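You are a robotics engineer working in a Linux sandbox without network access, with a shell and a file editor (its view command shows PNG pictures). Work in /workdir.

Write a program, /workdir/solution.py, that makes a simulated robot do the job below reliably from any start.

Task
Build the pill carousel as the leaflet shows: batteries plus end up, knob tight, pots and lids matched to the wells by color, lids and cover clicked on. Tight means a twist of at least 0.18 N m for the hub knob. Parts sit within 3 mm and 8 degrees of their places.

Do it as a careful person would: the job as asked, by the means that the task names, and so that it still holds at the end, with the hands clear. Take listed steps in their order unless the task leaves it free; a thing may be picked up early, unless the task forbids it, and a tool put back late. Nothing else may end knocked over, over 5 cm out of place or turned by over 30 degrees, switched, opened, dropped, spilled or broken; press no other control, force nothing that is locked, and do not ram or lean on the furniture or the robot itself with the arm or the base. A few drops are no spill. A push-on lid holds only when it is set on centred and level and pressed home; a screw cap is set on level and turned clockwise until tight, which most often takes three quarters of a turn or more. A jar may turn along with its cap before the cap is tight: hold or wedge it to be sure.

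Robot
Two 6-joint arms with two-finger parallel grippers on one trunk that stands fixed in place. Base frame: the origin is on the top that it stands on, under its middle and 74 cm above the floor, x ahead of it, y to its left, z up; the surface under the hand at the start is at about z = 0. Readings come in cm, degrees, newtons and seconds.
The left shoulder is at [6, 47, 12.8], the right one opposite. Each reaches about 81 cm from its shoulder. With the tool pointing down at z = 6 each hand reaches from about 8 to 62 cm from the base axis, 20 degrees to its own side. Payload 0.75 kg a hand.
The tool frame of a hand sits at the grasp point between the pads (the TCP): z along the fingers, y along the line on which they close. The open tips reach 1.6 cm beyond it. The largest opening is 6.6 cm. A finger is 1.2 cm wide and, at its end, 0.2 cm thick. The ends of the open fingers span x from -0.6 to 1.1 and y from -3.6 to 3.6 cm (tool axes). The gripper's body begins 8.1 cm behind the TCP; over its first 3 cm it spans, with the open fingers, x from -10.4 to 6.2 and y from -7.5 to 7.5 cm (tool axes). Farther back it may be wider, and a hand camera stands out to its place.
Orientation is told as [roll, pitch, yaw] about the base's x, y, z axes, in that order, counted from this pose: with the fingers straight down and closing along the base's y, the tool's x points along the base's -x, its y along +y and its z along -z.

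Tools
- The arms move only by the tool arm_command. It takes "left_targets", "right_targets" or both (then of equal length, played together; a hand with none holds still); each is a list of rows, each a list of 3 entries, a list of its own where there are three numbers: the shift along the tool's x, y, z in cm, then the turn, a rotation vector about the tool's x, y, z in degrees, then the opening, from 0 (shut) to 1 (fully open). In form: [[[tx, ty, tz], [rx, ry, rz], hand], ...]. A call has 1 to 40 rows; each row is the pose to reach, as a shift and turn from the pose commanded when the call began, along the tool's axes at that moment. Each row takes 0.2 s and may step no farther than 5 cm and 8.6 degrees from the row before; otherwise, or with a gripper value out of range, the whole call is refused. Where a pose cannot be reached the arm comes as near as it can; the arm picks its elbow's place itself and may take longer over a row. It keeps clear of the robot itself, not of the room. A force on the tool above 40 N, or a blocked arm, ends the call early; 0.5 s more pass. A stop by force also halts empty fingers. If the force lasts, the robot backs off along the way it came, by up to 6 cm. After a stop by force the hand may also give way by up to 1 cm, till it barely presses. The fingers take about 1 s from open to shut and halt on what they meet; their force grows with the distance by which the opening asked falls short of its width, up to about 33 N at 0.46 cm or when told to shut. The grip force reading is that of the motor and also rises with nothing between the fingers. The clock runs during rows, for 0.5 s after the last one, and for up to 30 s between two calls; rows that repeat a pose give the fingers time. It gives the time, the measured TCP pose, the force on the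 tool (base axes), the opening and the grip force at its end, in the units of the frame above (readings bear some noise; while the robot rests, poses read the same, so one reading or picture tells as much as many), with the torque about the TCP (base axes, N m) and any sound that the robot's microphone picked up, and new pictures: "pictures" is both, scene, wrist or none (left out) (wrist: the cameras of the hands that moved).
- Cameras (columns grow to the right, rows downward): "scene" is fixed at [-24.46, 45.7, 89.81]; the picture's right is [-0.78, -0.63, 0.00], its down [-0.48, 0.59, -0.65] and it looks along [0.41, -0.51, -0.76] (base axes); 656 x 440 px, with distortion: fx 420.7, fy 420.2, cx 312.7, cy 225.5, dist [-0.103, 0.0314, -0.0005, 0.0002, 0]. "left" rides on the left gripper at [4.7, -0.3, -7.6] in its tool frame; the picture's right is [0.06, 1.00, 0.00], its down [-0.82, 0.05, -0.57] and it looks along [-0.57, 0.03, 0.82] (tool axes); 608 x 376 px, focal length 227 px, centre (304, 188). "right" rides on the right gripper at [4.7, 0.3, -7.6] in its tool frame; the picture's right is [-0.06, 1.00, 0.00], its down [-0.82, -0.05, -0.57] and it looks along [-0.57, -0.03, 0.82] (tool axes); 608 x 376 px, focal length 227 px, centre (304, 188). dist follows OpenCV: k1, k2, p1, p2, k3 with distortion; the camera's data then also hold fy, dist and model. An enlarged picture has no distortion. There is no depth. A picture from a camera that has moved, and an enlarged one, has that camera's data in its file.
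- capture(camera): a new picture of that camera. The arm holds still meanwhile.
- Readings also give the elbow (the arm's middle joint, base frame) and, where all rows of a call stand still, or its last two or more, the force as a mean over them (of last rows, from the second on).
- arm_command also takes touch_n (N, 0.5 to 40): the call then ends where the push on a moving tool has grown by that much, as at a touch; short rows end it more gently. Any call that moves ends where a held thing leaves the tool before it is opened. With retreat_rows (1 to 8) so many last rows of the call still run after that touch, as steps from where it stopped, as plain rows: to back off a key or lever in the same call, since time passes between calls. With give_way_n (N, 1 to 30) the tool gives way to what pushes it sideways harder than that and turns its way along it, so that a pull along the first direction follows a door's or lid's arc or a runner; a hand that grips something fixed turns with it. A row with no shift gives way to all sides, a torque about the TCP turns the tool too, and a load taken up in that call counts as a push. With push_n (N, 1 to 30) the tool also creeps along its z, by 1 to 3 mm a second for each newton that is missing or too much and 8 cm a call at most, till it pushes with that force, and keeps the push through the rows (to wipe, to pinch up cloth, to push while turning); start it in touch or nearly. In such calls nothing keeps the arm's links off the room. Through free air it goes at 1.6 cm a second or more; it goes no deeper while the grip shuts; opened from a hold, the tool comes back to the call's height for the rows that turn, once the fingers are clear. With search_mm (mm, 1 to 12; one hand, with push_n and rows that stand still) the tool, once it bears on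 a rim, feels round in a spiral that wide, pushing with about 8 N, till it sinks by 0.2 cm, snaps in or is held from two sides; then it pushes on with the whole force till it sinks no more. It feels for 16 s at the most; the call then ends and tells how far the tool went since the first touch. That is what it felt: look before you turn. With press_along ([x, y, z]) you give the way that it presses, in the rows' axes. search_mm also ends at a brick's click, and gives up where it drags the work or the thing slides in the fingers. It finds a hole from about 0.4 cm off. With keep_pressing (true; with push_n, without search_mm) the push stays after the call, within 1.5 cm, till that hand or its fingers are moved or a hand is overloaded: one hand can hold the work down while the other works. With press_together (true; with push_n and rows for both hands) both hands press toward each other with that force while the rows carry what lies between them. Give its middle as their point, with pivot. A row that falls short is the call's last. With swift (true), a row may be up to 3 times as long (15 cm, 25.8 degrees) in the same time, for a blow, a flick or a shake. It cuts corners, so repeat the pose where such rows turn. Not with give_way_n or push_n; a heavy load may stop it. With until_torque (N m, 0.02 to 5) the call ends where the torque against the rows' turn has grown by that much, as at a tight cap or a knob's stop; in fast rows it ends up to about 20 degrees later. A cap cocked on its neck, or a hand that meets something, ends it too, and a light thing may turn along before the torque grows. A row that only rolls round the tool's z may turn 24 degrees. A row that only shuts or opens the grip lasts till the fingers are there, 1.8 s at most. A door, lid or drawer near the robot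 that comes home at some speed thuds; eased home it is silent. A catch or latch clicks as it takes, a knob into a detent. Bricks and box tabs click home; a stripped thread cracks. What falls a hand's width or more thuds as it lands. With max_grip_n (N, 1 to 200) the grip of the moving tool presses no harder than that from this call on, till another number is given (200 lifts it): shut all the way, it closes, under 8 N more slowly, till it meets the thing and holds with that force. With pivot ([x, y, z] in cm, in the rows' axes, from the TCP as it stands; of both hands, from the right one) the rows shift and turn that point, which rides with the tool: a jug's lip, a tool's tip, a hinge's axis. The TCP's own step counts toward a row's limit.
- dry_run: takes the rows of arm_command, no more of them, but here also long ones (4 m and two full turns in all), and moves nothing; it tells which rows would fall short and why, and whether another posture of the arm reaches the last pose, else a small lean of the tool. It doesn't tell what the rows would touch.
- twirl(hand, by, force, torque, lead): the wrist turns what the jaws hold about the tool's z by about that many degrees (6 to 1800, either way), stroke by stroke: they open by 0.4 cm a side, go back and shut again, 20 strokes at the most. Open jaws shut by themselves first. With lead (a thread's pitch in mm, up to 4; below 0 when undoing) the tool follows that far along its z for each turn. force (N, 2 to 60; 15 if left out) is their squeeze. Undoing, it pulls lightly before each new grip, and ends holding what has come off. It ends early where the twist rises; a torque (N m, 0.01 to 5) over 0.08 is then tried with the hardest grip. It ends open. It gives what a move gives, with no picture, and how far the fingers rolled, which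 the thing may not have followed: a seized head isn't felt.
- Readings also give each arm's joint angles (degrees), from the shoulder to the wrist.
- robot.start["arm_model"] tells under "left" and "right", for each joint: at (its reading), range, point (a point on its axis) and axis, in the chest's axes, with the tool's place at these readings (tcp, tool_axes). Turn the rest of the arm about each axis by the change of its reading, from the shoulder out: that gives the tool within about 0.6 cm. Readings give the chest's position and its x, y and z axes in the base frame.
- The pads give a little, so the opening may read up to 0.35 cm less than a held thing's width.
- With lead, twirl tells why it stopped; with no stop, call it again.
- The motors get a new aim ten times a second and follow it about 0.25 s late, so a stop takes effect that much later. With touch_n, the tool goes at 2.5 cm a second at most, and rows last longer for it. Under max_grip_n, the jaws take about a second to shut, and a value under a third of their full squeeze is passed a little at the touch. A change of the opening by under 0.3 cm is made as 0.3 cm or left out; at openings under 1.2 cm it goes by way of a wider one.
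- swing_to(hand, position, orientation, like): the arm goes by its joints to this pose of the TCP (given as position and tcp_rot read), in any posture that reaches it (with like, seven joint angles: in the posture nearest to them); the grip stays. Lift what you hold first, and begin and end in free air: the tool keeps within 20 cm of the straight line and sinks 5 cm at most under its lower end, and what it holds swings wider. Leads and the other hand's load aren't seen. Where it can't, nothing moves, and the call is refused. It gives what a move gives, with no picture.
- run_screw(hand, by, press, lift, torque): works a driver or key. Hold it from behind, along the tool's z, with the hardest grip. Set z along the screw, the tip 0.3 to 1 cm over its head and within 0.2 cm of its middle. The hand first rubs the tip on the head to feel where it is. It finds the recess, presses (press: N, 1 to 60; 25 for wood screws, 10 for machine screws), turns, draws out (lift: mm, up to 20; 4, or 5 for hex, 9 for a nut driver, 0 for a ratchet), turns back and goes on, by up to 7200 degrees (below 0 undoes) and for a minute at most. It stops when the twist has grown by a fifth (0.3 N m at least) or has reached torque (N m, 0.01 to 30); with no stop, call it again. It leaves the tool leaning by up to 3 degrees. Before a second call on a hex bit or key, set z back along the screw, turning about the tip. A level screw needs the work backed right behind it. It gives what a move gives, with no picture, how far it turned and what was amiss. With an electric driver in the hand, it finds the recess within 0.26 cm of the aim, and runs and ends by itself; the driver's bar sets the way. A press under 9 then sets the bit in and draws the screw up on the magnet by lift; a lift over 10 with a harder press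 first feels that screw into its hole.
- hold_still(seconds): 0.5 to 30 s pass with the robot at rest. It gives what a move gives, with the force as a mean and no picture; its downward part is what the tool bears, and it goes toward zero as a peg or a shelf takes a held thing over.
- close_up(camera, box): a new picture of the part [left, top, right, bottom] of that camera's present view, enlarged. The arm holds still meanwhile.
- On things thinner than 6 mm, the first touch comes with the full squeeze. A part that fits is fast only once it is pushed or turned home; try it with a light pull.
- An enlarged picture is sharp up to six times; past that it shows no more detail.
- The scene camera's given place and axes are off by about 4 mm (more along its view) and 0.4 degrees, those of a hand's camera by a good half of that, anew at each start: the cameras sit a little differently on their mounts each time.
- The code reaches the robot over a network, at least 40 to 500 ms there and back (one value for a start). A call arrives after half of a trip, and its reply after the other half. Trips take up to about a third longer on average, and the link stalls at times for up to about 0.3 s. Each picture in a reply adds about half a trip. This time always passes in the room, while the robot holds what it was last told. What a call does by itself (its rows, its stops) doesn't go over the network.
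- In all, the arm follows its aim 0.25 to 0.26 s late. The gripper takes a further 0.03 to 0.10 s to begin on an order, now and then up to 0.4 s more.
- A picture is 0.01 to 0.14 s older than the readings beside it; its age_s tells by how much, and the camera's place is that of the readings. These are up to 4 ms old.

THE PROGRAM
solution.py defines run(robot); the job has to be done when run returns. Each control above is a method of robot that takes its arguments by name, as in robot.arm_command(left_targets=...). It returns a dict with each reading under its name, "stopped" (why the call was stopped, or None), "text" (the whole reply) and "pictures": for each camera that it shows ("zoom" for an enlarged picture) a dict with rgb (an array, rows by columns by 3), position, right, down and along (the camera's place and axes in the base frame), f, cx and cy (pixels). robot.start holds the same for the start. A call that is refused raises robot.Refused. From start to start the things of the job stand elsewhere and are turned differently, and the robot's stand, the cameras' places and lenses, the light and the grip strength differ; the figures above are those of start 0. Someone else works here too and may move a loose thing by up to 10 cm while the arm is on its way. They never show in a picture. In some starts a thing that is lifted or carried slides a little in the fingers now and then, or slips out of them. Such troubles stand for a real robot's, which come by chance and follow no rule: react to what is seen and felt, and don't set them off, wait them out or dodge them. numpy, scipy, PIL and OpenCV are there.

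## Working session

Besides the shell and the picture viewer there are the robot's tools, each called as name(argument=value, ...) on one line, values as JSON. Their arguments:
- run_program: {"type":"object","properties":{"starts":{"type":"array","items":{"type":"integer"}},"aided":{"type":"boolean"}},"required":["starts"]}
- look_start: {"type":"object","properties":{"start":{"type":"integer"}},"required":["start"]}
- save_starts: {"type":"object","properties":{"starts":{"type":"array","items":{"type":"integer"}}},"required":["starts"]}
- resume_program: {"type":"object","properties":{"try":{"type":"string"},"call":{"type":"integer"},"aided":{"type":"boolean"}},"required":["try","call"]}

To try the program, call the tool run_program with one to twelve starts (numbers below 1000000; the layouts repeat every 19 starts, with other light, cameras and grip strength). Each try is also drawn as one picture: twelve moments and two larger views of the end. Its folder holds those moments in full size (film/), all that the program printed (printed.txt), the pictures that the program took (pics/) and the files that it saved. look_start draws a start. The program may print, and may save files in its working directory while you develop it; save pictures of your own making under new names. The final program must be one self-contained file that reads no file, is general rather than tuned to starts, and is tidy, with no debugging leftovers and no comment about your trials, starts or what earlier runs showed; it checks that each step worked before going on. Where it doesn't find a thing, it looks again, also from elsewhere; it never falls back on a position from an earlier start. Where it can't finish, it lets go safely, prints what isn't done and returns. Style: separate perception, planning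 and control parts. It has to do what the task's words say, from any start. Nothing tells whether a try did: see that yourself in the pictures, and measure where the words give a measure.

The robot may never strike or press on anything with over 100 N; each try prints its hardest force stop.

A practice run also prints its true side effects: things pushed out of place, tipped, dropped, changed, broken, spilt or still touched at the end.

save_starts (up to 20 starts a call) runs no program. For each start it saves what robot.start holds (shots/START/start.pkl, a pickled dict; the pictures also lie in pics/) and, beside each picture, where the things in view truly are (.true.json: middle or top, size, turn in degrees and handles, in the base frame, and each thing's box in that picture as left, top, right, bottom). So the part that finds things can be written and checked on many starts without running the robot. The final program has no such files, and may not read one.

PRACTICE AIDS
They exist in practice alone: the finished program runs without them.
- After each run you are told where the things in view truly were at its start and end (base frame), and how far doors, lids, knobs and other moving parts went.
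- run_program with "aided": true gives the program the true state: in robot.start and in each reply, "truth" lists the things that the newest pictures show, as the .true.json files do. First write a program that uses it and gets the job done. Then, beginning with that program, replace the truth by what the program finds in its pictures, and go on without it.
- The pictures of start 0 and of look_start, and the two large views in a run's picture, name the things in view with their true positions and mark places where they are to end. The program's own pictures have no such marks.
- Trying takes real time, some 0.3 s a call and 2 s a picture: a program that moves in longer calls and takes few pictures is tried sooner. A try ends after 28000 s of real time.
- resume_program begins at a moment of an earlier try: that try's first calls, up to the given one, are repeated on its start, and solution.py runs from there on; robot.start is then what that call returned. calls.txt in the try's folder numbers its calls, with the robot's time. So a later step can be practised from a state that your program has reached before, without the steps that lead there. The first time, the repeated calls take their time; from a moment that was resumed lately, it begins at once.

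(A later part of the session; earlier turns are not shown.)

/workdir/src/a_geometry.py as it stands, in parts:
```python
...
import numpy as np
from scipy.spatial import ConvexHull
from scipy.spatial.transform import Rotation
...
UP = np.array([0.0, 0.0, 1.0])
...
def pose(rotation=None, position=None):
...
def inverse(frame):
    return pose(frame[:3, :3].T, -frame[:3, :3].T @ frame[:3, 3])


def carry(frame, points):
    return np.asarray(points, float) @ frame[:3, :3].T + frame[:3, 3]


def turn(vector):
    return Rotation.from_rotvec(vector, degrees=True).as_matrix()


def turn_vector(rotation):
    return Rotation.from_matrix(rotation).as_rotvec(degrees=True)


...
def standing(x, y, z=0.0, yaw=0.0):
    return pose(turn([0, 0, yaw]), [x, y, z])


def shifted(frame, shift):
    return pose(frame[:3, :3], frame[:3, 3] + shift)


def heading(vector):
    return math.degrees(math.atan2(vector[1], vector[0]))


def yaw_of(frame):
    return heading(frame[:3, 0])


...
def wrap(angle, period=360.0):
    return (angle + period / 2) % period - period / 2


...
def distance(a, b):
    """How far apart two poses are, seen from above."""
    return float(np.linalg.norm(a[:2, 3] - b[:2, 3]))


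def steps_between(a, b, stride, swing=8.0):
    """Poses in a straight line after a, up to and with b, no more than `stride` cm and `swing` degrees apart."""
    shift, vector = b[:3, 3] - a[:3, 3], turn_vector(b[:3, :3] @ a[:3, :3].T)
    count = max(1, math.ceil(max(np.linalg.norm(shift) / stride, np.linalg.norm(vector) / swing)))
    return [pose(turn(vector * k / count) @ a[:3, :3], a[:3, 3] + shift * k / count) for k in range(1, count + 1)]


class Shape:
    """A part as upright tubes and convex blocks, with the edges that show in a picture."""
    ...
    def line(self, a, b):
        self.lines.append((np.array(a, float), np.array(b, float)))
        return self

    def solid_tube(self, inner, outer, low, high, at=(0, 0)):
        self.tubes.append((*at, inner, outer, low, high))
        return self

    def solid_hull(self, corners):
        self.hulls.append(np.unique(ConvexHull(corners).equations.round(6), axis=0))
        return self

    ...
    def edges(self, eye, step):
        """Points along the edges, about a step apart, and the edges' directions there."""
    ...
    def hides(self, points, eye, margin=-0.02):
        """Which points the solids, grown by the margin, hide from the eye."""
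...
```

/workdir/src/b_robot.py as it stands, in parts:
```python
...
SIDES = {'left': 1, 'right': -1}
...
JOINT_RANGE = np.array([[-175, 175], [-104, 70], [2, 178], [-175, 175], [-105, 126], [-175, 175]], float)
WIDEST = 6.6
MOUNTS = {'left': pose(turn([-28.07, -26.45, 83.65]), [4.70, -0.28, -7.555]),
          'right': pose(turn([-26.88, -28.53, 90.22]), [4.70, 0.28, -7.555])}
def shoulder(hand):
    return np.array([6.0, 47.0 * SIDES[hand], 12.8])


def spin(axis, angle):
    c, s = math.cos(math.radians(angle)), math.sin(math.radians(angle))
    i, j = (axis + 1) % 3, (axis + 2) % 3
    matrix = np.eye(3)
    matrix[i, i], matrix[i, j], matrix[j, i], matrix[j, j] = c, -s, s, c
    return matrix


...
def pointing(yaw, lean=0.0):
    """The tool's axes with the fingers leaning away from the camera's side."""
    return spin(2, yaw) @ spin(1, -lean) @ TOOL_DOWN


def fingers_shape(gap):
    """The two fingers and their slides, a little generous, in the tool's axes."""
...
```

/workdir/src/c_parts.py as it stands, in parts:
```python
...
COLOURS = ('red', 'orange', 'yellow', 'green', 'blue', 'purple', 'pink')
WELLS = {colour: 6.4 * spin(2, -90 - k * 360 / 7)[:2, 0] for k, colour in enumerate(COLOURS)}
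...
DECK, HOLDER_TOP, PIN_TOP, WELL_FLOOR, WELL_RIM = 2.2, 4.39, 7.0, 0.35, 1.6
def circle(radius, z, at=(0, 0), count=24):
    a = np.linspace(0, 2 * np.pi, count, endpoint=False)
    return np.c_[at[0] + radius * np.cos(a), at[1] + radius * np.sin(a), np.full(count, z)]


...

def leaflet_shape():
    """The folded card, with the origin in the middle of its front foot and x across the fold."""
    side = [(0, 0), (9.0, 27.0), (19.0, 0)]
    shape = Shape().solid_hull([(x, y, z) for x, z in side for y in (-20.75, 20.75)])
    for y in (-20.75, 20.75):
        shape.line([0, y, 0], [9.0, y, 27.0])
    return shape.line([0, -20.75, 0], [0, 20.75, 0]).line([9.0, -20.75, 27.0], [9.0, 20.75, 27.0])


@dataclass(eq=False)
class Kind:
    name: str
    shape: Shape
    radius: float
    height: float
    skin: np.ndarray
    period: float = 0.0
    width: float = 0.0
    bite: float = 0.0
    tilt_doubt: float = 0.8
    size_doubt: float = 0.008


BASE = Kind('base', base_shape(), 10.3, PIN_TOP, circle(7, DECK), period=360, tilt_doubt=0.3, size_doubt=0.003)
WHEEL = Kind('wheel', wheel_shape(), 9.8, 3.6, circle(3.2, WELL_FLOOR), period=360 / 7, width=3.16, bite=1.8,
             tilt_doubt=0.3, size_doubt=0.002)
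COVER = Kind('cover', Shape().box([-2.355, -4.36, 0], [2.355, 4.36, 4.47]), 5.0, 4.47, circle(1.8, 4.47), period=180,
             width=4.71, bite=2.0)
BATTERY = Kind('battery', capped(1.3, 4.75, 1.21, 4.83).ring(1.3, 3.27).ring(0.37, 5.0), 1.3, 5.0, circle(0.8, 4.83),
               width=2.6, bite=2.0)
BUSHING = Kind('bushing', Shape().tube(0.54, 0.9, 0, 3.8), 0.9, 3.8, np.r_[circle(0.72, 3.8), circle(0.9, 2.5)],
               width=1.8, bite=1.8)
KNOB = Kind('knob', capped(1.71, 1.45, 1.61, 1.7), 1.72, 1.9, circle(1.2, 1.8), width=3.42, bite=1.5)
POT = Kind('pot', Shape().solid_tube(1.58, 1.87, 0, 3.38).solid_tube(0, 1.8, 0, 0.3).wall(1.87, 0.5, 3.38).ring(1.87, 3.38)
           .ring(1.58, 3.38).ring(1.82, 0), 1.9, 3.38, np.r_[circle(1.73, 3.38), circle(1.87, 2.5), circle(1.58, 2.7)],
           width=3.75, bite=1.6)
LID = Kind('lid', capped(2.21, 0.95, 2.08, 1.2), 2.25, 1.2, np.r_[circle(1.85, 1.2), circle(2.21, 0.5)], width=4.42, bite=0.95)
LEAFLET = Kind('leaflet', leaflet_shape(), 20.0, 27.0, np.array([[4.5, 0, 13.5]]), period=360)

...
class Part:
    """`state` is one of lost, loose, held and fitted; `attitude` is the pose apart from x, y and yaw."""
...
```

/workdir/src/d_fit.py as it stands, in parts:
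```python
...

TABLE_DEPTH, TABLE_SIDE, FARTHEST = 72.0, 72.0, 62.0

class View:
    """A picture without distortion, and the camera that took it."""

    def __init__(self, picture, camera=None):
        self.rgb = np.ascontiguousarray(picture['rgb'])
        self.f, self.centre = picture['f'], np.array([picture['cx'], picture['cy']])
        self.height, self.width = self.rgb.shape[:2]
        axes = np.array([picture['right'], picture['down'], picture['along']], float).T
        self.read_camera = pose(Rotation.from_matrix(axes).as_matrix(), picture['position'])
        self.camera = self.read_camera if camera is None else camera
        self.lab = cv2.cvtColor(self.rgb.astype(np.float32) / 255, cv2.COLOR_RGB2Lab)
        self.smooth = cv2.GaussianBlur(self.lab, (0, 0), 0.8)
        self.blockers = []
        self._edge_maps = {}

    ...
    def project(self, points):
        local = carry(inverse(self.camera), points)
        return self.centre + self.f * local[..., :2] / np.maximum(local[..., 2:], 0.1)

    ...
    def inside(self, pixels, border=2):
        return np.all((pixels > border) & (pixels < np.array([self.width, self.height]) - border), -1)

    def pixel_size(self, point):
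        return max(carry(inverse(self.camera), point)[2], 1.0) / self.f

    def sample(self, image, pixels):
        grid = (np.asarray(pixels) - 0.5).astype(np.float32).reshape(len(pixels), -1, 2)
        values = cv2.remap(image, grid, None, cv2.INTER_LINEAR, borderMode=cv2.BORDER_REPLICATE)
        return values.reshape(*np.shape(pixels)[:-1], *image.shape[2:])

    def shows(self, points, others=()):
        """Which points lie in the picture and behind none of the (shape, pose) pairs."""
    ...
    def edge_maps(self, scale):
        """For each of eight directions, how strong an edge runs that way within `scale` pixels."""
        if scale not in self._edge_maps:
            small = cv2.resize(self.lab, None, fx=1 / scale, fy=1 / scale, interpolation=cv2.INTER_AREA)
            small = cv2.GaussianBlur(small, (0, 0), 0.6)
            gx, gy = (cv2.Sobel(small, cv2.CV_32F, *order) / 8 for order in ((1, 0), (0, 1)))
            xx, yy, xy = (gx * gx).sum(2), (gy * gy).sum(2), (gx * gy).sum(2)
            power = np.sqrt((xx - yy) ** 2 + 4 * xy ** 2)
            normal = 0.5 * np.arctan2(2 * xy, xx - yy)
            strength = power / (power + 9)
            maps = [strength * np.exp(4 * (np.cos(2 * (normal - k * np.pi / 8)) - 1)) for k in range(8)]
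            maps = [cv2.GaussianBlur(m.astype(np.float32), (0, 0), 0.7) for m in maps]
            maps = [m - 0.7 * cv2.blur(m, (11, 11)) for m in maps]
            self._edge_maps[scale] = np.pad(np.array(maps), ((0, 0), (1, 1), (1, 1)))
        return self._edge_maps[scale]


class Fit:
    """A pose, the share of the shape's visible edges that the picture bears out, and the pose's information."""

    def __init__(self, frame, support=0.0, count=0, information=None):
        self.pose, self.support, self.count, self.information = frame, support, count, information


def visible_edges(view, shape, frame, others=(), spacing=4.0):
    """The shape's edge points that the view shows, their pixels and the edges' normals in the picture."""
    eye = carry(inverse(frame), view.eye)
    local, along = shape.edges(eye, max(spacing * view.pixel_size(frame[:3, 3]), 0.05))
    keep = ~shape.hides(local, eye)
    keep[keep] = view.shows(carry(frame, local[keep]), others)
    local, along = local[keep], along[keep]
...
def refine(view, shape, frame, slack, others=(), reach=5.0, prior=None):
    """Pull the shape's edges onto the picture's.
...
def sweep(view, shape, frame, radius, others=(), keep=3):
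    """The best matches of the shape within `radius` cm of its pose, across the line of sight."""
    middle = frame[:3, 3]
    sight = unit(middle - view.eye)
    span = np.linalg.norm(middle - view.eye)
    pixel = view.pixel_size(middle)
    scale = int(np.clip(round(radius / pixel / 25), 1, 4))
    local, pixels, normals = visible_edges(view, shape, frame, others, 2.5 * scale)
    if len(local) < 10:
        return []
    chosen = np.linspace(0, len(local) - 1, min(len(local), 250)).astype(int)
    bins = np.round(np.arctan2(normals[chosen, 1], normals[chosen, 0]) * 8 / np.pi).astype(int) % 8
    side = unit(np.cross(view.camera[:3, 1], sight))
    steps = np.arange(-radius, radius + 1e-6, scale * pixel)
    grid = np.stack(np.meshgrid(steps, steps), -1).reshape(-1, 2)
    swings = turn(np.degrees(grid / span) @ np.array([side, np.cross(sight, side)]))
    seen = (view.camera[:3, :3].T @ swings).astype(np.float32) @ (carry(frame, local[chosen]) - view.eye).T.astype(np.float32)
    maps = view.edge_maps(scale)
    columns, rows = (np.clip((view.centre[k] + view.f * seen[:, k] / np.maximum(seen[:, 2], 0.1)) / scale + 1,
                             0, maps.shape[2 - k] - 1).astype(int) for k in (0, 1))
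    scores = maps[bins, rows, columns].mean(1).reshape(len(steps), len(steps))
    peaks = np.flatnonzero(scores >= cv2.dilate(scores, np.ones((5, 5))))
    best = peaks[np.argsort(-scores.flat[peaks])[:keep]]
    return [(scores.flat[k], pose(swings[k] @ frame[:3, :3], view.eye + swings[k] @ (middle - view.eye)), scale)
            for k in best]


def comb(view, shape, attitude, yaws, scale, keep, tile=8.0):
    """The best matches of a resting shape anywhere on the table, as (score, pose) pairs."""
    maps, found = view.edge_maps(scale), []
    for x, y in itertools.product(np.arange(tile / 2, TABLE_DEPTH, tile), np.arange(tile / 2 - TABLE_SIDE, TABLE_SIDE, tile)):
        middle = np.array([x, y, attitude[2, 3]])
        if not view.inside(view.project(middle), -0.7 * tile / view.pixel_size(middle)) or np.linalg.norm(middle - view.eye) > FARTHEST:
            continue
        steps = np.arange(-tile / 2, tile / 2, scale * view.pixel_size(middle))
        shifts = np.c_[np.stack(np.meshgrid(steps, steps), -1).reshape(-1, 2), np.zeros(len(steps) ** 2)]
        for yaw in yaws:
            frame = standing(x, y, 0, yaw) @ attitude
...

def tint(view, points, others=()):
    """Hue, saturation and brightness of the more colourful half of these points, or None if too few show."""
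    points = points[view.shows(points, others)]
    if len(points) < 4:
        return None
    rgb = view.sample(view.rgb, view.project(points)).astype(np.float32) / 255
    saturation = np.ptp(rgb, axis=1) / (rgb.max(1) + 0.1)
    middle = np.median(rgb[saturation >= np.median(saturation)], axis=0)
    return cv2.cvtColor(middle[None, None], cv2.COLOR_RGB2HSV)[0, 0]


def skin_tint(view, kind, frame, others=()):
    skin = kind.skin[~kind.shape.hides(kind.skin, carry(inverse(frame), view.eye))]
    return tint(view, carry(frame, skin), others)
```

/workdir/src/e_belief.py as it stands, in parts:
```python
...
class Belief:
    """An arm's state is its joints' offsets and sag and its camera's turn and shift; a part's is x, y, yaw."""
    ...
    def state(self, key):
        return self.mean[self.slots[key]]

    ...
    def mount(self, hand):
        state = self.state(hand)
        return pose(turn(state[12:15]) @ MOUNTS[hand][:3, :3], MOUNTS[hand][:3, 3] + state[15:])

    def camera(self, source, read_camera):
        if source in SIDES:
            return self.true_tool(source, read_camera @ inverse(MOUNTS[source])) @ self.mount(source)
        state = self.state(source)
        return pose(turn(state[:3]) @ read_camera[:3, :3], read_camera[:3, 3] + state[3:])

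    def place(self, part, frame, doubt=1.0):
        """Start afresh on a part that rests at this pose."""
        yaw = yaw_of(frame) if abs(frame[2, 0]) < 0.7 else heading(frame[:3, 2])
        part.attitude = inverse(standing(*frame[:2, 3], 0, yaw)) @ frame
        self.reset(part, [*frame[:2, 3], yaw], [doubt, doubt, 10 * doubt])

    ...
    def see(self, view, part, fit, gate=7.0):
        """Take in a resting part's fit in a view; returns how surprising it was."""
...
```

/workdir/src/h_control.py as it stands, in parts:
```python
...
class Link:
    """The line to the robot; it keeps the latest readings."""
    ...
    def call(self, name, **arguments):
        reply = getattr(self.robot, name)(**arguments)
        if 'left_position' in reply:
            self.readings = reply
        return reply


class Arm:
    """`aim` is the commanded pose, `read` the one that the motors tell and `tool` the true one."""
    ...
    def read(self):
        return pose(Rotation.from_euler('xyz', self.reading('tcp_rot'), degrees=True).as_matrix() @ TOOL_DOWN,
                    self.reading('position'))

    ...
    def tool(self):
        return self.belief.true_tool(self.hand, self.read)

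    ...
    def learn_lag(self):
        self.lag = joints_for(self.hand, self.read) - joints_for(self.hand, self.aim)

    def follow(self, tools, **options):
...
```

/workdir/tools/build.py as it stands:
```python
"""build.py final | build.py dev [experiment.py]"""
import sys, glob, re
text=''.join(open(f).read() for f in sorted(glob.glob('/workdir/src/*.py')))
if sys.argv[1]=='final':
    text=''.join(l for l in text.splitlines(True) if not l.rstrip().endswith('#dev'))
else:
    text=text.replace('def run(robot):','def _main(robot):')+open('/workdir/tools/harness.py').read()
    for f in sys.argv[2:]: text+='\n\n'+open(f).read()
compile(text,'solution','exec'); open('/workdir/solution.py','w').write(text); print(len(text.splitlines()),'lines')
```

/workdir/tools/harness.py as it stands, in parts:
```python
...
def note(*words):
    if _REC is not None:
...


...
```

View /workdir/view/a.png

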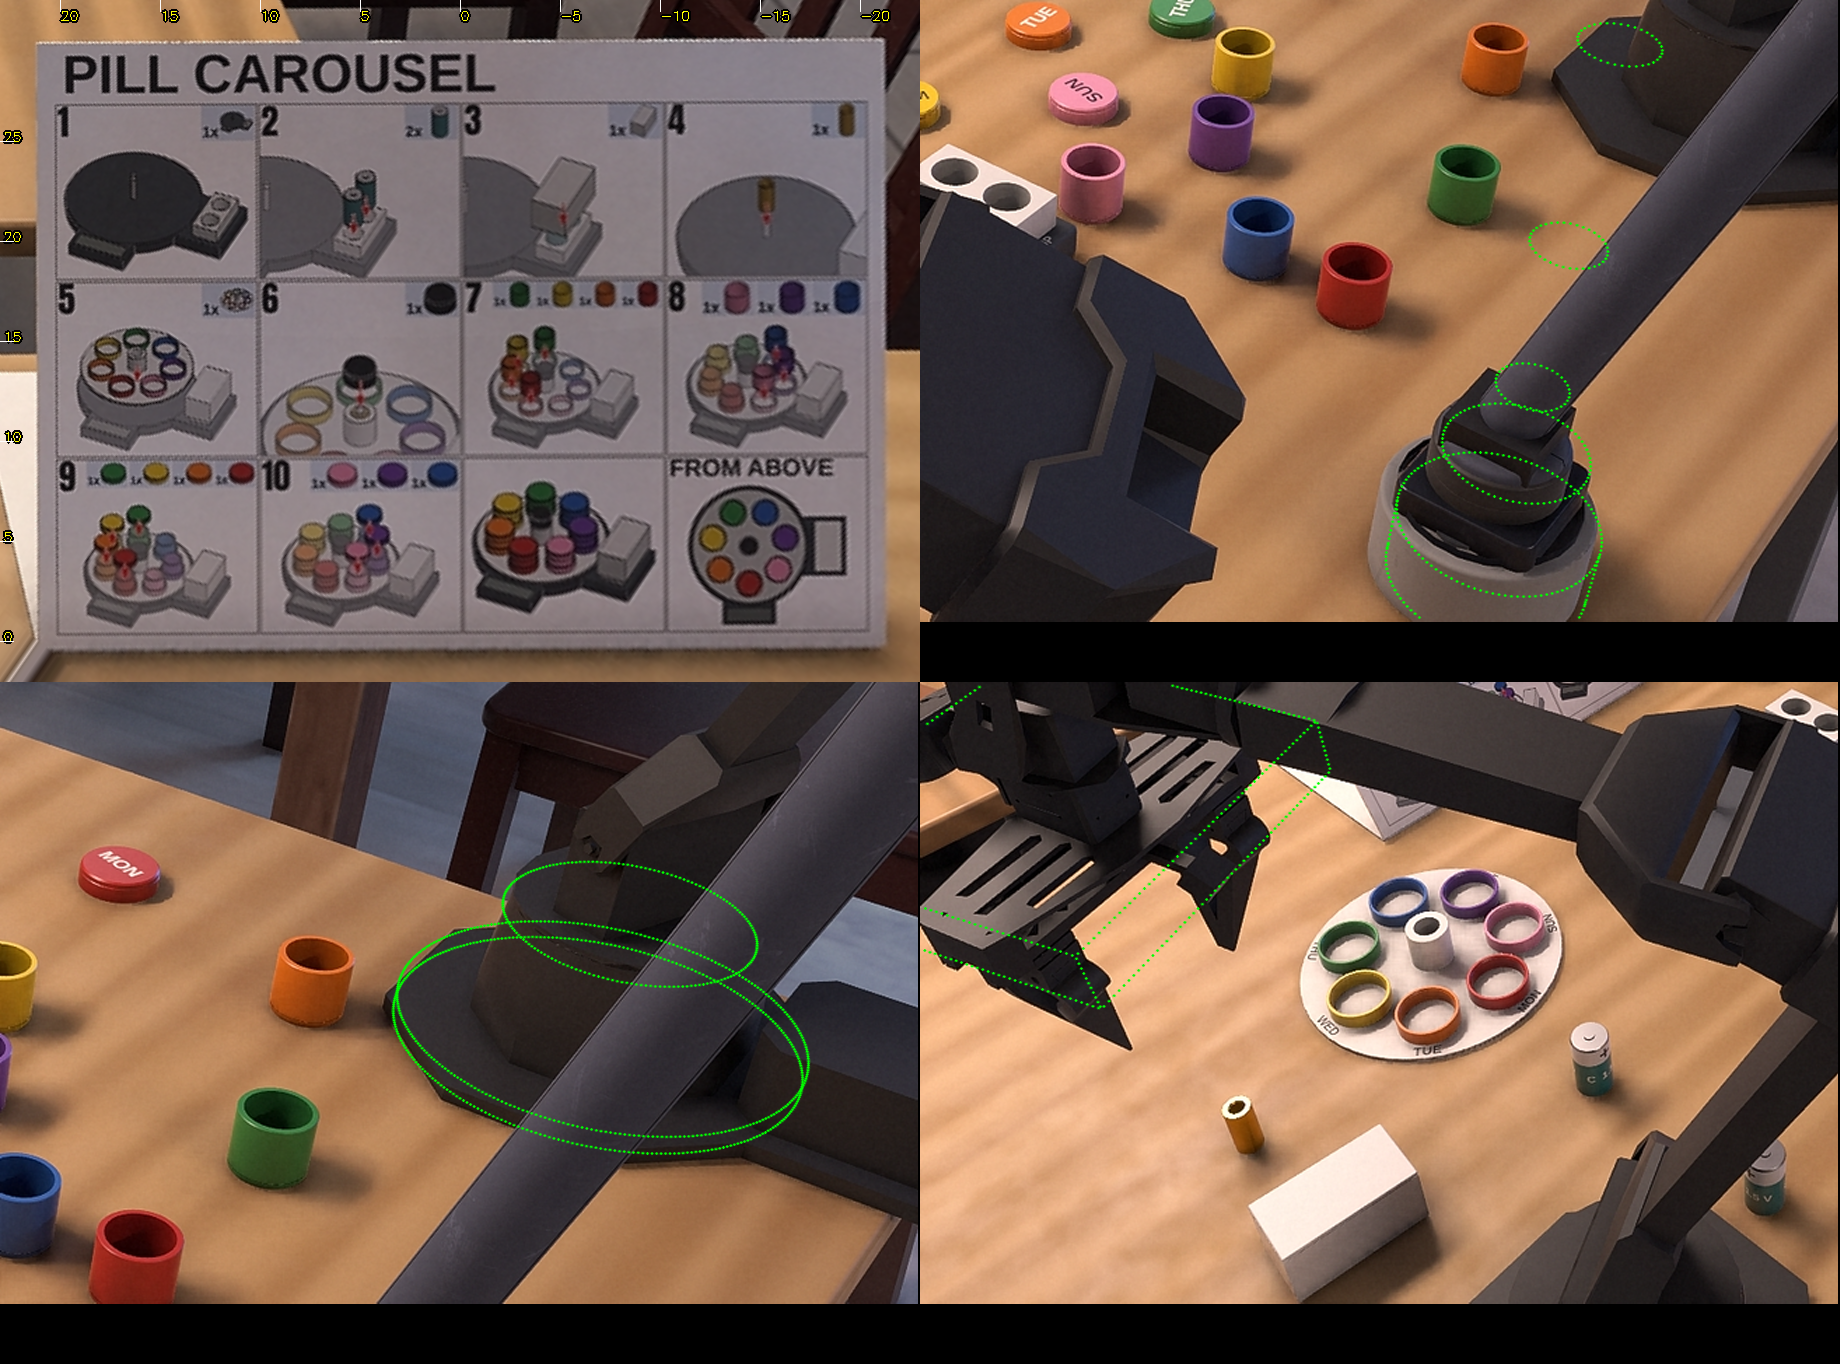

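```bash
cd /workdir
python - <<'EOF'
p='/workdir/src/c_parts.py'; s=open(p).read()
a=s.index('def leaflet_shape'); b=s.index('@dataclass(eq=False)\nclass Kind')
s=s[:a]+'''def leaflet_shape():
    """The folded card, with the origin in the middle of its front foot and x pointing behind it."""
    face = [(0, -21, 0), (0, 21, 0), (15, 21, 26), (15, -21, 26)]
    shape = Shape().solid_hull(face + [(19, -21, 0), (19, 21, 0)])
    for a, b in zip(face, face[1:] + face[:1]):
        shape.line(a, b)
    return shape


'''+s[b:]
s=s.replace("LEAFLET = Kind('leaflet', leaflet_shape(), 20.0, 27.0, np.array([[4.5, 0, 13.5]]), period=360)",
"LEAFLET = Kind('leaflet', leaflet_shape(), 28.0, 26.0, np.array([[15 * s, y, 26 * s] for s in (0.2, 0.5, 0.8) for y in range(-18, 19, 4)]),\n               period=360)")
s+='''

@dataclass
class Seat:
    """Where a part belongs on its carrier, and how far above that it first meets it."""
    carrier: Part
    offset: np.ndarray
    depth: float
'''
open(p,'w').write(s)

p='/workdir/src/a_geometry.py'; s=open(p).read()
s+='''
    def distances(self, points):
        """How far the points are from the solids; below zero inside them."""
        nearest = np.full(len(points), np.inf)
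        for x, y, inner, outer, low, high in self.tubes:
            away = np.hypot(points[:, 0] - x, points[:, 1] - y)
            across = np.maximum(away - outer, inner - away) if inner else away - outer
            along = np.maximum(points[:, 2] - high, low - points[:, 2])
            outside = np.hypot(np.maximum(across, 0), np.maximum(along, 0))
            nearest = np.minimum(nearest, outside + np.minimum(np.maximum(across, along), 0))
        for planes in self.hulls:
            nearest = np.minimum(nearest, (points @ planes[:, :3].T + planes[:, 3]).max(1))
        return nearest
'''
open(p,'w').write(s)

p='/workdir/src/b_robot.py'; s=open(p).read()
s=s.replace('WIDEST = 6.6\n','WIDEST, TIP = 6.6, 1.7\n')
s+='''

def hand_points(gap):
    """Points on the hand's surface in the tool's axes, and how much room each one needs."""
    points = []
    for back in (0, 0.4, 0.8, 1.3, 1.9, 2.6, 3.4, 4.4):
        for x in np.linspace(-0.4 - 0.5 * back, 0.9 + 0.2 * back, 5):
            points += [(x, gap / 2 + y, TIP - back) for y in (0, 0.22 + 0.45 * back)]
    points += [(x, gap / 2 + y, z) for x, z in ((-3.7, -5.1), (-1, -3.6), (1.8, -2.9), (3.2, -4), (3.2, -7), (-3.7, -7))
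               for y in (0.5, 1.8, 3.1, 4.4)]
    points += [(x, -y, z) for x, y, z in points]
    points += itertools.product(np.linspace(-10.4, 6.2, 9), np.linspace(-7.5, 7.5, 9), [-8.1])
    points += [(x, y, z) for x in (-10.4, -2, 7.5) for y in (-7.5, 0, 7.5) for z in (-11, -15, -20)]
    points += itertools.product((4, 6.5), (-2, 0, 2), [-7])
    points = np.array(points)
    return points, np.clip(0.1 + 0.07 * (TIP - points[:, 2]), 0.1, 0.9)


def fixtures_shape():
    """The robot's mast and the feet of its arms."""
    shape = Shape().solid_tube(0, 5.4, 0, 4.5).solid_tube(0, 3.8, 0, 11).solid_tube(0, 5.3, 0, 60, (-4, 0))
    for hand in SIDES:
        shape.solid_tube(0, 10.2, 0, 1.2, shoulder(hand)[:2]).solid_tube(0, 6.8, 0, 16, shoulder(hand)[:2])
    return shape
'''
open(p,'w').write(s)

p='/workdir/src/d_fit.py'; s=open(p).read()
a=s.index('def comb('); b=s.index('def tint(')
s=s[:a]+'''def comb(view, kind, attitude, is_free, keep):
    """The best matches of a resting part anywhere on the free table."""
    tile = max(8.0, 1.5 * kind.radius)
    found = []
    for x, y in itertools.product(np.arange(tile / 2, TABLE_DEPTH, tile), np.arange(tile / 2 - TABLE_SIDE, TABLE_SIDE, tile)):
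        middle = np.array([x, y, attitude[2, 3]])
        pixel = view.pixel_size(middle)
        if not 8 < kind.radius / pixel < view.width or not view.inside(view.project(middle), -0.7 * tile / pixel):
            continue
        scale = int(np.clip(kind.radius / pixel / 15, 2, 5))
        steps = np.arange(-tile / 2, tile / 2, scale * pixel)
        shifts = np.c_[np.stack(np.meshgrid(steps, steps), -1).reshape(-1, 2), np.zeros(len(steps) ** 2)]
        likely = is_free(middle + shifts) & view.has_edges(middle + shifts + UP * kind.height / 2, kind.radius / pixel)
        for yaw in np.arange(0, kind.period or 1, max(3.0, min(12.0, 60 * scale * pixel / kind.radius))) if likely.any() else ():
            frame = standing(x, y, 0, yaw) @ attitude
            if kind is LEAFLET and abs(wrap(yaw - heading(middle))) > 45:
                continue
            scores = np.zeros((len(steps), len(steps)), np.float32)
            scores.flat[likely] = match_scores(view, kind.shape, frame, shifts[likely], scale)
            peaks = np.flatnonzero((scores >= cv2.dilate(scores, np.ones((7, 7)))) & (scores > 0.12))
            found += [(scores.flat[k], shifted(frame, shifts[k]), scale) for k in peaks[np.argsort(-scores.flat[peaks])[:3]]]
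    best = []
    for _, frame, scale in sorted(found, key=lambda match: -match[0]):
        if len(best) < keep and all(distance(frame, other) > 1.5 or abs(wrap(yaw_of(frame) - yaw_of(other))) > 25 for other, _ in best):
            best.append((frame, scale))
    return best


def match_scores(view, shape, frame, shifts, scale):
    """How well the picture's edges match the shape's, for each shift of its pose."""
    eye = carry(inverse(frame), view.eye)
    local, along = shape.edges(eye, 2.5 * scale * view.pixel_size(frame[:3, 3]))
    chosen = np.flatnonzero(~shape.hides(local, eye))
    chosen = chosen[::1 + len(chosen) // 100]
    if not len(chosen):
        return 0
    points = carry(frame, local[chosen])
    tangents = view.project(points + 0.01 * along[chosen] @ frame[:3, :3].T) - view.project(points)
    bins = np.round(np.arctan2(tangents[:, 0], -tangents[:, 1]) * 8 / np.pi).astype(int) % 8
    seen = (shifts @ view.camera[:3, :3]).astype(np.float32)[:, None] + carry(inverse(view.camera), points).astype(np.float32)
    return view.edge_strength(seen[..., 0], seen[..., 1], seen[..., 2], bins, scale).mean(1)


'''+s[b:]
s=s.replace('''TABLE_DEPTH, TABLE_SIDE, FARTHEST = 72.0, 72.0, 62.0''','''TABLE_DEPTH, TABLE_SIDE = 72.0, 72.0''')
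s=s.replace('''        return self._edge_maps[scale]
''','''        return self._edge_maps[scale]

    def edge_strength(self, x, y, depth, directions, scale):
        """The edge maps at points that are given in the camera's axes."""
        maps, zoom = self.edge_maps(scale), np.float32(self.f / scale) / np.maximum(depth, np.float32(0.1))
        columns = np.clip(np.float32(self.centre[0] / scale + 1) + x * zoom, 0, maps.shape[2] - 1).astype(np.int32)
        rows = np.clip(np.float32(self.centre[1] / scale + 1) + y * zoom, 0, maps.shape[1] - 1).astype(np.int32)
        return maps[directions, rows, columns]

    def has_edges(self, points, pixels):
        """Which points are in sight and have a fair share of edges within so many pixels."""
        strong = (self.edge_maps(2).max(0) > 0.2).astype(np.float32)
        size = int(pixels * 1.3) | 1
        near = cv2.blur(strong, (size, size)) * size
        return self.shows(points) & (self.sample(near, self.project(points) / 2 + 1) > 2.5)
''')
s=s.replace('''    maps = view.edge_maps(scale)
    columns, rows = (np.clip((view.centre[k] + view.f * seen[:, k] / np.maximum(seen[:, 2], 0.1)) / scale + 1,
                             0, maps.shape[2 - k] - 1).astype(int) for k in (0, 1))
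    scores = maps[bins, rows, columns].mean(1).reshape(len(steps), len(steps))
''','''    scores = view.edge_strength(seen[:, 0], seen[:, 1], seen[:, 2], bins, scale).mean(1).reshape(len(steps), len(steps))
''')
s=s.replace('''    def __init__(self, picture, camera=None):
        self.rgb =''','''    def __init__(self, picture, source=None, gap=None):
        self.source, self.gap = source, gap
        self.rgb =''').replace("self.camera = self.read_camera if camera is None else camera","self.camera = self.read_camera")
s=s.replace('''

def comb(''','''

def match(view, shape, frame, radius, others=(), turns=((0, 0, 0),), slack=(6, 6, 6, 2, 2, 2)):
    """The best fit of the shape within `radius` cm of its pose, begun from each of the given turns."""
    starts = []
    for vector in turns:
        starts += sweep(view, shape, pose(turn(vector) @ frame[:3, :3], frame[:3, 3]), radius, others)
    starts.sort(key=lambda start: -start[0])
    fits = [polish(view, shape, start, scale, slack, others) for score, start, scale in starts[:3] if score > 0.7 * starts[0][0]]
    return max(fits, key=lambda fit: fit.support, default=Fit(frame))


def polish(view, shape, frame, scale, slack, others=()):
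    rough = refine(view, shape, frame, slack, others, 2.5 * scale + 2)
    return refine(view, shape, rough.pose, slack, others, 3.0, frame)


def share_in_sight(view, shape, frame, others=()):
    """How much shows of those edges that face the camera."""
    eye = carry(inverse(frame), view.eye)
    local, _ = shape.edges(eye, 0.5)
    return float(view.shows(carry(frame, local[~shape.hides(local, eye)]), others).mean())


def comb(''')
open(p,'w').write(s)
EOF
cat > src/f_sight.py <<'EOF'


# ======================================================================================
# Perception: finding the parts, telling their colours and keeping track of them.
# ======================================================================================

TINTS = {'red': (358, 0.72), 'orange': (24, 0.80), 'yellow': (45, 0.80), 'green': (125, 0.55), 'blue': (222, 0.62),
         'purple': (275, 0.58), 'pink': (340, 0.42)}
UPRIGHT = np.eye(4)


def colour_cost(seen, colour):
    if seen is None:
        return 2.0
    hue, saturation = TINTS[colour]
    return math.hypot(wrap(seen[0] - hue) / 12, (seen[1] - saturation) / 0.2)


def looks_like(kind, seen):
    """Whether a tint could be that of this kind of part."""
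    if seen is None:
        return False
    hue, saturation, brightness = seen
    if kind in (POT, LID):
        return saturation > 0.2 and min(colour_cost(seen, colour) for colour in COLOURS) < 3
    if kind is BUSHING:
        return 20 < hue < 60 and saturation > 0.45
    if kind in (BASE, KNOB):
        return brightness < 0.6 and saturation * brightness < 0.17
    return brightness > 0.3 and saturation < 0.35


class World:
    """The parts and what is known of their places."""

    def __init__(self):
        self.belief = Belief()
        self.leaflet, self.base, self.wheel, self.cover, self.bushing, self.knob = (
            Part(kind) for kind in (LEAFLET, BASE, WHEEL, COVER, BUSHING, KNOB))
        self.batteries = [Part(BATTERY), Part(BATTERY)]
        self.pots, self.lids = ({colour: Part(kind, colour) for colour in COLOURS} for kind in (POT, LID))
        self.parts = [self.leaflet, self.base, self.wheel, *self.pots.values(), *self.lids.values(), self.cover,
                      *self.batteries, self.knob, self.bushing]

    def pose_of(self, part):
        return self.belief.pose_of(part)

    def seat_pose(self, seat):
        return self.pose_of(seat.carrier) @ seat.offset

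    def lost(self, kind=None):
        return [part for part in self.parts if part.state == 'lost' and kind in (None, part.kind)]

    def solids(self, near, within, but=()):
        """The (shape, pose) pairs of the resting parts around a point."""
        resting = [(part, self.pose_of(part)) for part in self.parts if part.state in ('loose', 'fitted') and part not in but]
        return [(part.kind.shape, frame) for part, frame in resting
                if np.linalg.norm(frame[:2, 3] - near[:2]) < within + part.kind.radius + 7 * (part.kind is BASE)]

    def room_at(self, points, but=()):
        """How far points just above the table are from the known things."""
        points = np.c_[points[:, :2], np.full(len(points), 0.2)]
        room = FIXTURES.distances(points)
        for shape, frame in self.solids(points.mean(0), np.ptp(points, axis=0).max() + 12, but):
            room = np.minimum(room, shape.distances(carry(inverse(frame), points)))
        return room


class Eyes:
    """Takes pictures and feeds what they show to the world."""

    def __init__(self, link, world):
        self.link, self.world, self.belief = link, world, world.belief
        self.lenses = {source: View(picture) for source, picture in link.robot.start['pictures'].items()}

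    def take(self, source, box=None):
        lens = self.lenses[source]
        box = box or [0, 0, lens.width, lens.height]
        picture = self.link.call('close_up', camera=source, box=[float(value) for value in box])['pictures']['zoom']
        return self.correct(View(picture, source, self.link.readings.get(f'{source}_finger_gap')))

    def correct(self, view):
        """Bring a view's camera, and the fingers before it, up to date with the belief."""
        view.camera = self.belief.camera(view.source, view.read_camera)
        if view.source in SIDES:
            view.blockers = [(fingers_shape(view.gap), self.tool_of(view))]
        return view

    def tool_of(self, view):
        return view.camera @ inverse(self.belief.mount(view.source))

    def aim_at(self, hand, tool, points):
        """An enlarged picture from a hand's camera that holds these points."""
        lens = self.lenses[hand]
        lens.camera = tool @ self.belief.mount(hand)
        size = np.array([lens.width, lens.height], float)
        pixels = np.clip(lens.project(points), 0, size)
        extent = size * np.clip((np.ptp(pixels, axis=0) / size).max(), 0.25, 1)
        corner = np.clip((pixels.min(0) + pixels.max(0) - extent) / 2, 0, size - extent)
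        return self.take(hand, [*corner, *(corner + extent)])

    def fit_resting(self, view, part, frame, radius, others=(), turns=((0, 0, 0),)):
        others = [*others, *self.world.solids(frame[:3, 3], part.kind.radius + 5, [part])]
        fit = match(view, part.kind.shape, frame, radius, others, turns)
        fit.tint = skin_tint(view, part.kind, fit.pose, others)
        return fit

    def observe(self, view, part, radius, others=(), turns=((0, 0, 0),)):
        """Look for a resting part near its believed place and take in what shows; tells whether it is there."""
        fit = self.fit_resting(self.correct(view), part, self.world.pose_of(part), radius, others, turns)
        before = self.world.pose_of(part)  #dev
        good = fit.support > 0.45 and fit.count > 30
        surprise = self.belief.see(view, part, fit) if good else -1
        note('   observe', part, view.source, 'sup', fit.support, fit.count, 'miss', fit.pose[:3, 3] - before[:3, 3], turn_vector(fit.pose[:3, :3] @ before[:3, :3].T), 'sur', surprise, 'now', self.belief.state(part), 'tint', fit.tint)  #dev
        return 0 <= surprise < 7

    def candidates(self, view, kind, attitude):
        """Fits of this kind of part on the free table, each with its merit."""
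        small = min(kind.radius, 2.4)
        for frame, scale in comb(view, kind, attitude, lambda points: self.world.room_at(points) > small - 0.8,
                                 len(self.world.lost(kind)) + 2):
            others = self.world.solids(frame[:3, 3], kind.radius + 5)
            fit = polish(view, kind.shape, frame, scale, (2, 2, 6, 1, 1, 0.6), others)
            fit.tint = skin_tint(view, kind, fit.pose, others)
            merit = fit.support * min(1.0, 0.3 + share_in_sight(view, kind.shape, fit.pose, others)) if fit.count else 0
            if merit > 0.35: note('   cand', kind.name, view.source, 'merit', merit, fit.support, fit.count, fit.pose[:3, 3], yaw_of(fit.pose), fit.tint, looks_like(kind, fit.tint))  #dev
            if merit > kind.least_merit and looks_like(kind, fit.tint):
                yield merit, view, fit, frame

    def find(self, kind, views, attitude=UPRIGHT):
        """Give the lost parts of a kind the places of the best candidates in these views."""
        lost, chosen, sure = self.world.lost(kind), [], 0
        for view in views:
            if sure < len(lost):
                chosen = sorted(chosen + list(self.candidates(self.correct(view), kind, attitude)), key=lambda found: -found[0])
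                chosen = [found for k, found in enumerate(chosen)
                          if all(distance(found[3], other[3]) > 1.6 * max(kind.radius, 2) for other in chosen[:k])]
                sure = sum(found[0] > kind.least_merit + 0.15 for found in chosen)
        costs = np.array([[-4 * merit + (colour_cost(fit.tint, part.colour) if part.colour else 0) for part in lost]
                          for merit, _, fit, _ in chosen]).reshape(len(chosen), len(lost))
        for row, column in zip(*linear_sum_assignment(np.minimum(costs, 0))):
            if costs[row, column] < 0:
                self.adopt(lost[column], *chosen[row][1:])

    def adopt(self, part, view, fit, frame):
        """Begin to track a part from a fit and the resting pose that goes with it."""
        if part.kind is WHEEL:
            fit.pose = self.match_wells(view, fit.pose)
        if part.kind.period:
            frame = pose(turn([0, 0, wrap(yaw_of(fit.pose) - yaw_of(frame))]) @ frame[:3, :3], frame[:3, 3])
        self.belief.place(part, frame, 2.0)
        part.state = 'loose'
        if part.kind is not LEAFLET:
            self.belief.see(view, part, fit)
        note('found', part, self.belief.state(part), 'sup', fit.support, fit.tint)  #dev

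    def match_wells(self, view, frame):
        """The wheel's pose, turned by whole wells so that their colours agree."""
        seen = [tint(view, carry(frame, circle(2.14, WELL_RIM, WELLS[colour]))) for colour in COLOURS]
        shift = min(range(7), key=lambda k: sum(min(colour_cost(seen[(i + k) % 7], colour), 4) for i, colour in enumerate(COLOURS)))
        return frame @ standing(0, 0, 0, -shift * 360 / 7)

    def calibrate(self, part, views):
        """Learn the arms' errors from every view that shows enough of a large part."""
        for view in views:
            frame = self.world.pose_of(part)
            if view.source in SIDES and share_in_sight(self.correct(view), part.kind.shape, frame) > 0.35:
                self.observe(view, part, 3.0, turns=[(0, 0, yaw) for yaw in (-4, 0, 4)])
EOF
python - <<'EOF'
p='/workdir/src/a_geometry.py'; s=open(p).read()
s=s.replace("from scipy.spatial import ConvexHull","from scipy.optimize import linear_sum_assignment\nfrom scipy.spatial import ConvexHull")
open(p,'w').write(s)
p='/workdir/src/b_robot.py'; s=open(p).read()
s+='''

FIXTURES = fixtures_shape()
'''
open(p,'w').write(s)
p='/workdir/src/c_parts.py'; s=open(p).read()
s=s.replace("    size_doubt: float = 0.008\n","    size_doubt: float = 0.008\n    least_merit: float = 0.58\n")
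s=s.replace("               period=360)","               period=360, least_merit=0.4)").replace("tilt_doubt=0.3, size_doubt=0.003)","tilt_doubt=0.3, size_doubt=0.003,\n            least_merit=0.5)").replace("tilt_doubt=0.3, size_doubt=0.002)","tilt_doubt=0.3, size_doubt=0.002, least_merit=0.5)")
open(p,'w').write(s)
EOF
cat > exp/e1.py <<'EOF'
def _main(robot):
    link=Link(robot); b=Belief(); arms={h:Arm(link,b,h) for h in SIDES}
    def go(h,T):
        a=arms[h]; r=a.follow(steps_between(a.tool,T,4,7)); a.learn_lag()
    def polar(h,r,az,z,lean,twist=0):
        s=SIDES[h]; return pose(pointing(s*(az+twist),lean),[*(shoulder(h)[:2]+r*spin(2,s*az)[:2,0]),z])
    link.call('close_up',camera='scene',box=[0,0,656,440])
    for h,s in SIDES.items():
        a=arms[h]; go(h,shifted(a.tool,[-2,2*s,26-a.tool[2,3]]))
        go(h,polar(h,26,-10,24,0))
    for h,s in SIDES.items():
        for r,az,lean in [(18,15,0),(34,12,0),(46,-5,8),(34,-28,0),(44,-38,8),(46,-68,8),(34,-66,0),(18,-65,0)]:
            go(h,polar(h,r,az,24,lean))
            link.call('close_up',camera=h,box=[104,0,504,247])
        go(h,polar(h,26,-10,24,0))
        link.call('close_up',camera='scene',box=[0,0,656,440])
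EOF
python tools/build.py dev exp/e1.py
```

```text
1071 lines
```

run_program(starts=[13,14,16,17])

```text
start 13: the program ran to its end; ended at 42 s after 41 calls; force stops 0; side effects: none; picture: runs/007_start13/film.png
truly, at the start (base frame, cm): carousel base middle [34.1, -5.6, 3.5], turned 9.0 degrees; battery middle [18.1, 31.5, 2.5], turned 86.0 degrees; battery middle [19.6, 17.1, 2.5], turned -78.0 degrees; pill pot middle [18.9, -31.3, 1.7], turned 22.0 degrees; pill pot middle [19.2, -55.8, 1.7], turned 146.0 degrees; pill pot middle [31.3, -41.8, 1.7], turned 116.0 degrees; pill pot middle [23.2, -37.5, 1.7], turned -85.0 degrees; pill pot middle [29.3, -32.1, 1.7], turned -93.0 degrees; pill pot middle [5.3, -29.9, 1.7], turned 40.0 degrees; pill pot middle [30.1, -26.2, 1.7], turned -91.0 degrees; brass bushing middle [23.4, -22.0, 1.9], turned -88.0 degrees; day wheel middle [40.4, 24.6, 1.8], turned -69.0 degrees; pill pot lid middle [40.6, -53.4, 0.6], turned 113.0 degrees; pill pot lid middle [55.3, -34.8, 0.6], turned -88.0 degrees; pill pot lid middle [37.0, -23.4, 0.6], turned -91.0 degrees; pill pot lid middle [39.2, -42.0, 0.6], turned -78.0 degrees
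truly, at the end (base frame, cm): carousel base middle [34.1, -5.6, 3.5], turned 9.0 degrees; battery middle [18.1, 31.5, 2.5], turned 86.0 degrees; battery middle [19.6, 17.1, 2.5], turned -78.0 degrees; pill pot middle [18.9, -31.3, 1.7], turned 22.0 degrees; pill pot middle [19.2, -55.8, 1.7], turned 146.0 degrees; pill pot middle [31.3, -41.8, 1.7], turned 116.0 degrees; pill pot middle [23.2, -37.5, 1.7], turned -85.0 degrees; pill pot middle [29.3, -32.1, 1.7], turned -93.0 degrees; pill pot middle [5.3, -29.9, 1.7], turned 40.0 degrees; pill pot middle [30.1, -26.2, 1.7], turned -91.0 degrees; brass bushing middle [23.4, -22.0, 1.9], turned -88.0 degrees; day wheel middle [40.4, 24.6, 1.8], turned -69.0 degrees; pill pot lid middle [40.6, -53.4, 0.6], turned 113.0 degrees; pill pot lid middle [55.3, -34.8, 0.6], turned -88.0 degrees; pill pot lid middle [37.0, -23.4, 0.6], turned -91.0 degrees; pill pot lid middle [39.2, -42.0, 0.6], turned -78.0 degrees

start 14: the program ran to its end; ended at 58 s after 41 calls; force stops 0; side effects: none; picture: runs/007_start14/film.png
truly, at the start (base frame, cm): carousel base middle [29.9, 5.8, 3.5], turned -90.0 degrees; battery middle [22.2, 50.5, 2.5], turned -150.0 degrees; battery middle [45.0, 58.6, 2.5], turned -163.0 degrees; pill pot middle [10.2, -4.4, 1.7], turned 109.0 degrees; pill pot middle [23.6, -38.1, 1.7], turned 170.0 degrees; pill pot middle [26.2, -31.2, 1.7], turned -91.0 degrees; pill pot middle [6.7, -18.6, 1.7], turned -30.0 degrees; pill pot middle [28.3, -20.4, 1.7], turned -65.0 degrees; pill pot middle [15.1, -20.4, 1.7], turned -161.0 degrees; pill pot middle [21.3, -12.6, 1.7], turned 166.0 degrees; brass bushing middle [17.1, 26.7, 1.9], turned -146.0 degrees; day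 wheel middle [40.8, 33.4, 1.8], turned -78.0 degrees; pill pot lid middle [42.1, -37.2, 0.6], turned 169.0 degrees; pill pot lid middle [54.6, -21.4, 0.6], turned -94.0 degrees; pill pot lid middle [37.3, -13.7, 0.6], turned -115.0 degrees; pill pot lid middle [33.4, -31.9, 0.6], turned -85.0 degrees
truly, at the end (base frame, cm): carousel base middle [29.9, 5.8, 3.5], turned -90.0 degrees; battery middle [22.2, 50.5, 2.5], turned -150.0 degrees; battery middle [45.0, 58.6, 2.5], turned -163.0 degrees; pill pot middle [10.2, -4.4, 1.7], turned 109.0 degrees; pill pot middle [23.6, -38.1, 1.7], turned 170.0 degrees; pill pot middle [26.2, -31.2, 1.7], turned -91.0 degrees; pill pot middle [6.7, -18.6, 1.7], turned -30.0 degrees; pill pot middle [28.3, -20.4, 1.7], turned -65.0 degrees; pill pot middle [15.1, -20.4, 1.7], turned -161.0 degrees; pill pot middle [21.3, -12.6, 1.7], turned 166.0 degrees; day wheel middle [40.8, 33.4, 1.8], turned -78.0 degrees; pill pot lid middle [42.1, -37.2, 0.6], turned 169.0 degrees; pill pot lid middle [54.6, -21.4, 0.6], turned -94.0 degrees; pill pot lid middle [37.3, -13.7, 0.6], turned -115.0 degrees; pill pot lid middle [33.4, -31.9, 0.6], turned -85.0 degrees; pill pot lid middle [46.5, -18.9, 0.6], turned -100.0 degrees

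start 16: the program ran to its end; ended at 40 s after 41 calls; force stops 0; side effects: none; picture: runs/007_start16/film.png
truly, at the start (base frame, cm): carousel base middle [27.7, 12.0, 3.5], turned -90.0 degrees; battery middle [7.8, 19.6, 2.5], turned 159.0 degrees; battery middle [11.3, 33.6, 1.3], turned 3.0 degrees; pill pot middle [10.2, -1.9, 1.7], turned 41.0 degrees; pill pot middle [4.7, -29.8, 1.7], turned -31.0 degrees; pill pot middle [24.5, -30.0, 1.7], turned -73.0 degrees; pill pot middle [16.6, -32.8, 1.7], turned 131.0 degrees; pill pot middle [25.7, -19.8, 1.7], turned -112.0 degrees; pill pot middle [10.1, -17.5, 1.7], turned 144.0 degrees; pill pot middle [19.0, -6.3, 1.7], turned -178.0 degrees; brass bushing middle [10.5, 11.5, 1.9], turned -152.0 degrees; day wheel middle [43.5, 57.3, 1.8], turned -89.0 degrees; pill pot lid middle [34.2, -31.8, 0.6], turned -99.0 degrees; pill pot lid middle [40.8, -18.1, 0.6], turned -103.0 degrees; pill pot lid middle [31.4, -8.1, 0.6], turned -68.0 degrees; pill pot lid middle [33.5, -24.6, 0.6], turned -84.0 degrees
truly, at the end (base frame, cm): carousel base middle [27.7, 12.0, 3.5], turned -90.0 degrees; battery middle [7.8, 19.6, 2.5], turned 159.0 degrees; battery middle [11.3, 33.6, 1.3], turned 3.0 degrees; pill pot middle [10.2, -1.9, 1.7], turned 41.0 degrees; pill pot middle [4.7, -29.8, 1.7], turned -31.0 degrees; pill pot middle [24.5, -30.0, 1.7], turned -73.0 degrees; pill pot middle [16.6, -32.8, 1.7], turned 131.0 degrees; pill pot middle [25.7, -19.8, 1.7], turned -112.0 degrees; pill pot middle [10.1, -17.5, 1.7], turned 144.0 degrees; pill pot middle [19.0, -6.3, 1.7], turned -178.0 degrees; brass bushing middle [10.5, 11.5, 1.9], turned -152.0 degrees; day wheel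 middle [43.5, 57.3, 1.8], turned -89.0 degrees; pill pot lid middle [34.2, -31.8, 0.6], turned -99.0 degrees; pill pot lid middle [40.8, -18.1, 0.6], turned -103.0 degrees; pill pot lid middle [31.4, -8.1, 0.6], turned -68.0 degrees; pill pot lid middle [33.5, -24.6, 0.6], turned -84.0 degrees

start 17: the program ran to its end; ended at 51 s after 41 calls; force stops 0; side effects: none; picture: runs/007_start17/film.png
truly, at the start (base frame, cm): carousel base middle [32.5, 5.9, 3.5], turned -90.0 degrees; battery middle [42.7, 55.2, 2.5], turned 69.0 degrees; battery middle [18.4, 47.1, 2.5], turned -157.0 degrees; pill pot middle [16.6, -0.2, 1.7], turned 3.0 degrees; pill pot middle [6.8, -30.8, 1.7], turned 141.0 degrees; pill pot middle [22.5, -29.3, 1.7], turned 41.0 degrees; pill pot middle [6.1, -19.8, 1.7], turned 131.0 degrees; pill pot middle [27.4, -17.8, 1.7], turned 102.0 degrees; pill pot middle [10.4, -8.9, 1.7], turned -105.0 degrees; pill pot middle [21.6, -12.6, 1.7], turned 93.0 degrees; brass bushing middle [48.6, 8.2, 1.9], turned -150.0 degrees; day wheel middle [39.2, 34.1, 1.8], turned -70.0 degrees; pill pot lid middle [27.3, -38.3, 0.6], turned -164.0 degrees; pill pot lid middle [54.0, -21.3, 0.6], turned -101.0 degrees; pill pot lid middle [40.0, -14.9, 0.6], turned -100.0 degrees; pill pot lid middle [37.1, -32.0, 0.6], turned -67.0 degrees
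truly, at the end (base frame, cm): carousel base middle [32.5, 5.9, 3.5], turned -90.0 degrees; battery middle [42.7, 55.2, 2.5], turned 69.0 degrees; battery middle [18.4, 47.1, 2.5], turned -157.0 degrees; pill pot middle [16.6, -0.2, 1.7], turned 3.0 degrees; pill pot middle [6.8, -30.8, 1.7], turned 141.0 degrees; pill pot middle [22.5, -29.3, 1.7], turned 41.0 degrees; pill pot middle [6.1, -19.8, 1.7], turned 131.0 degrees; pill pot middle [27.4, -17.8, 1.7], turned 102.0 degrees; pill pot middle [10.4, -8.9, 1.7], turned -105.0 degrees; pill pot middle [21.6, -12.6, 1.7], turned 93.0 degrees; brass bushing middle [48.6, 8.2, 1.9], turned -150.0 degrees; day wheel middle [39.2, 34.1, 1.8], turned -70.0 degrees; pill pot lid middle [27.3, -38.3, 0.6], turned -164.0 degrees; pill pot lid middle [54.0, -21.3, 0.6], turned -101.0 degrees; pill pot lid middle [40.0, -14.9, 0.6], turned -100.0 degrees; pill pot lid middle [37.1, -32.0, 0.6], turned -67.0 degrees
```

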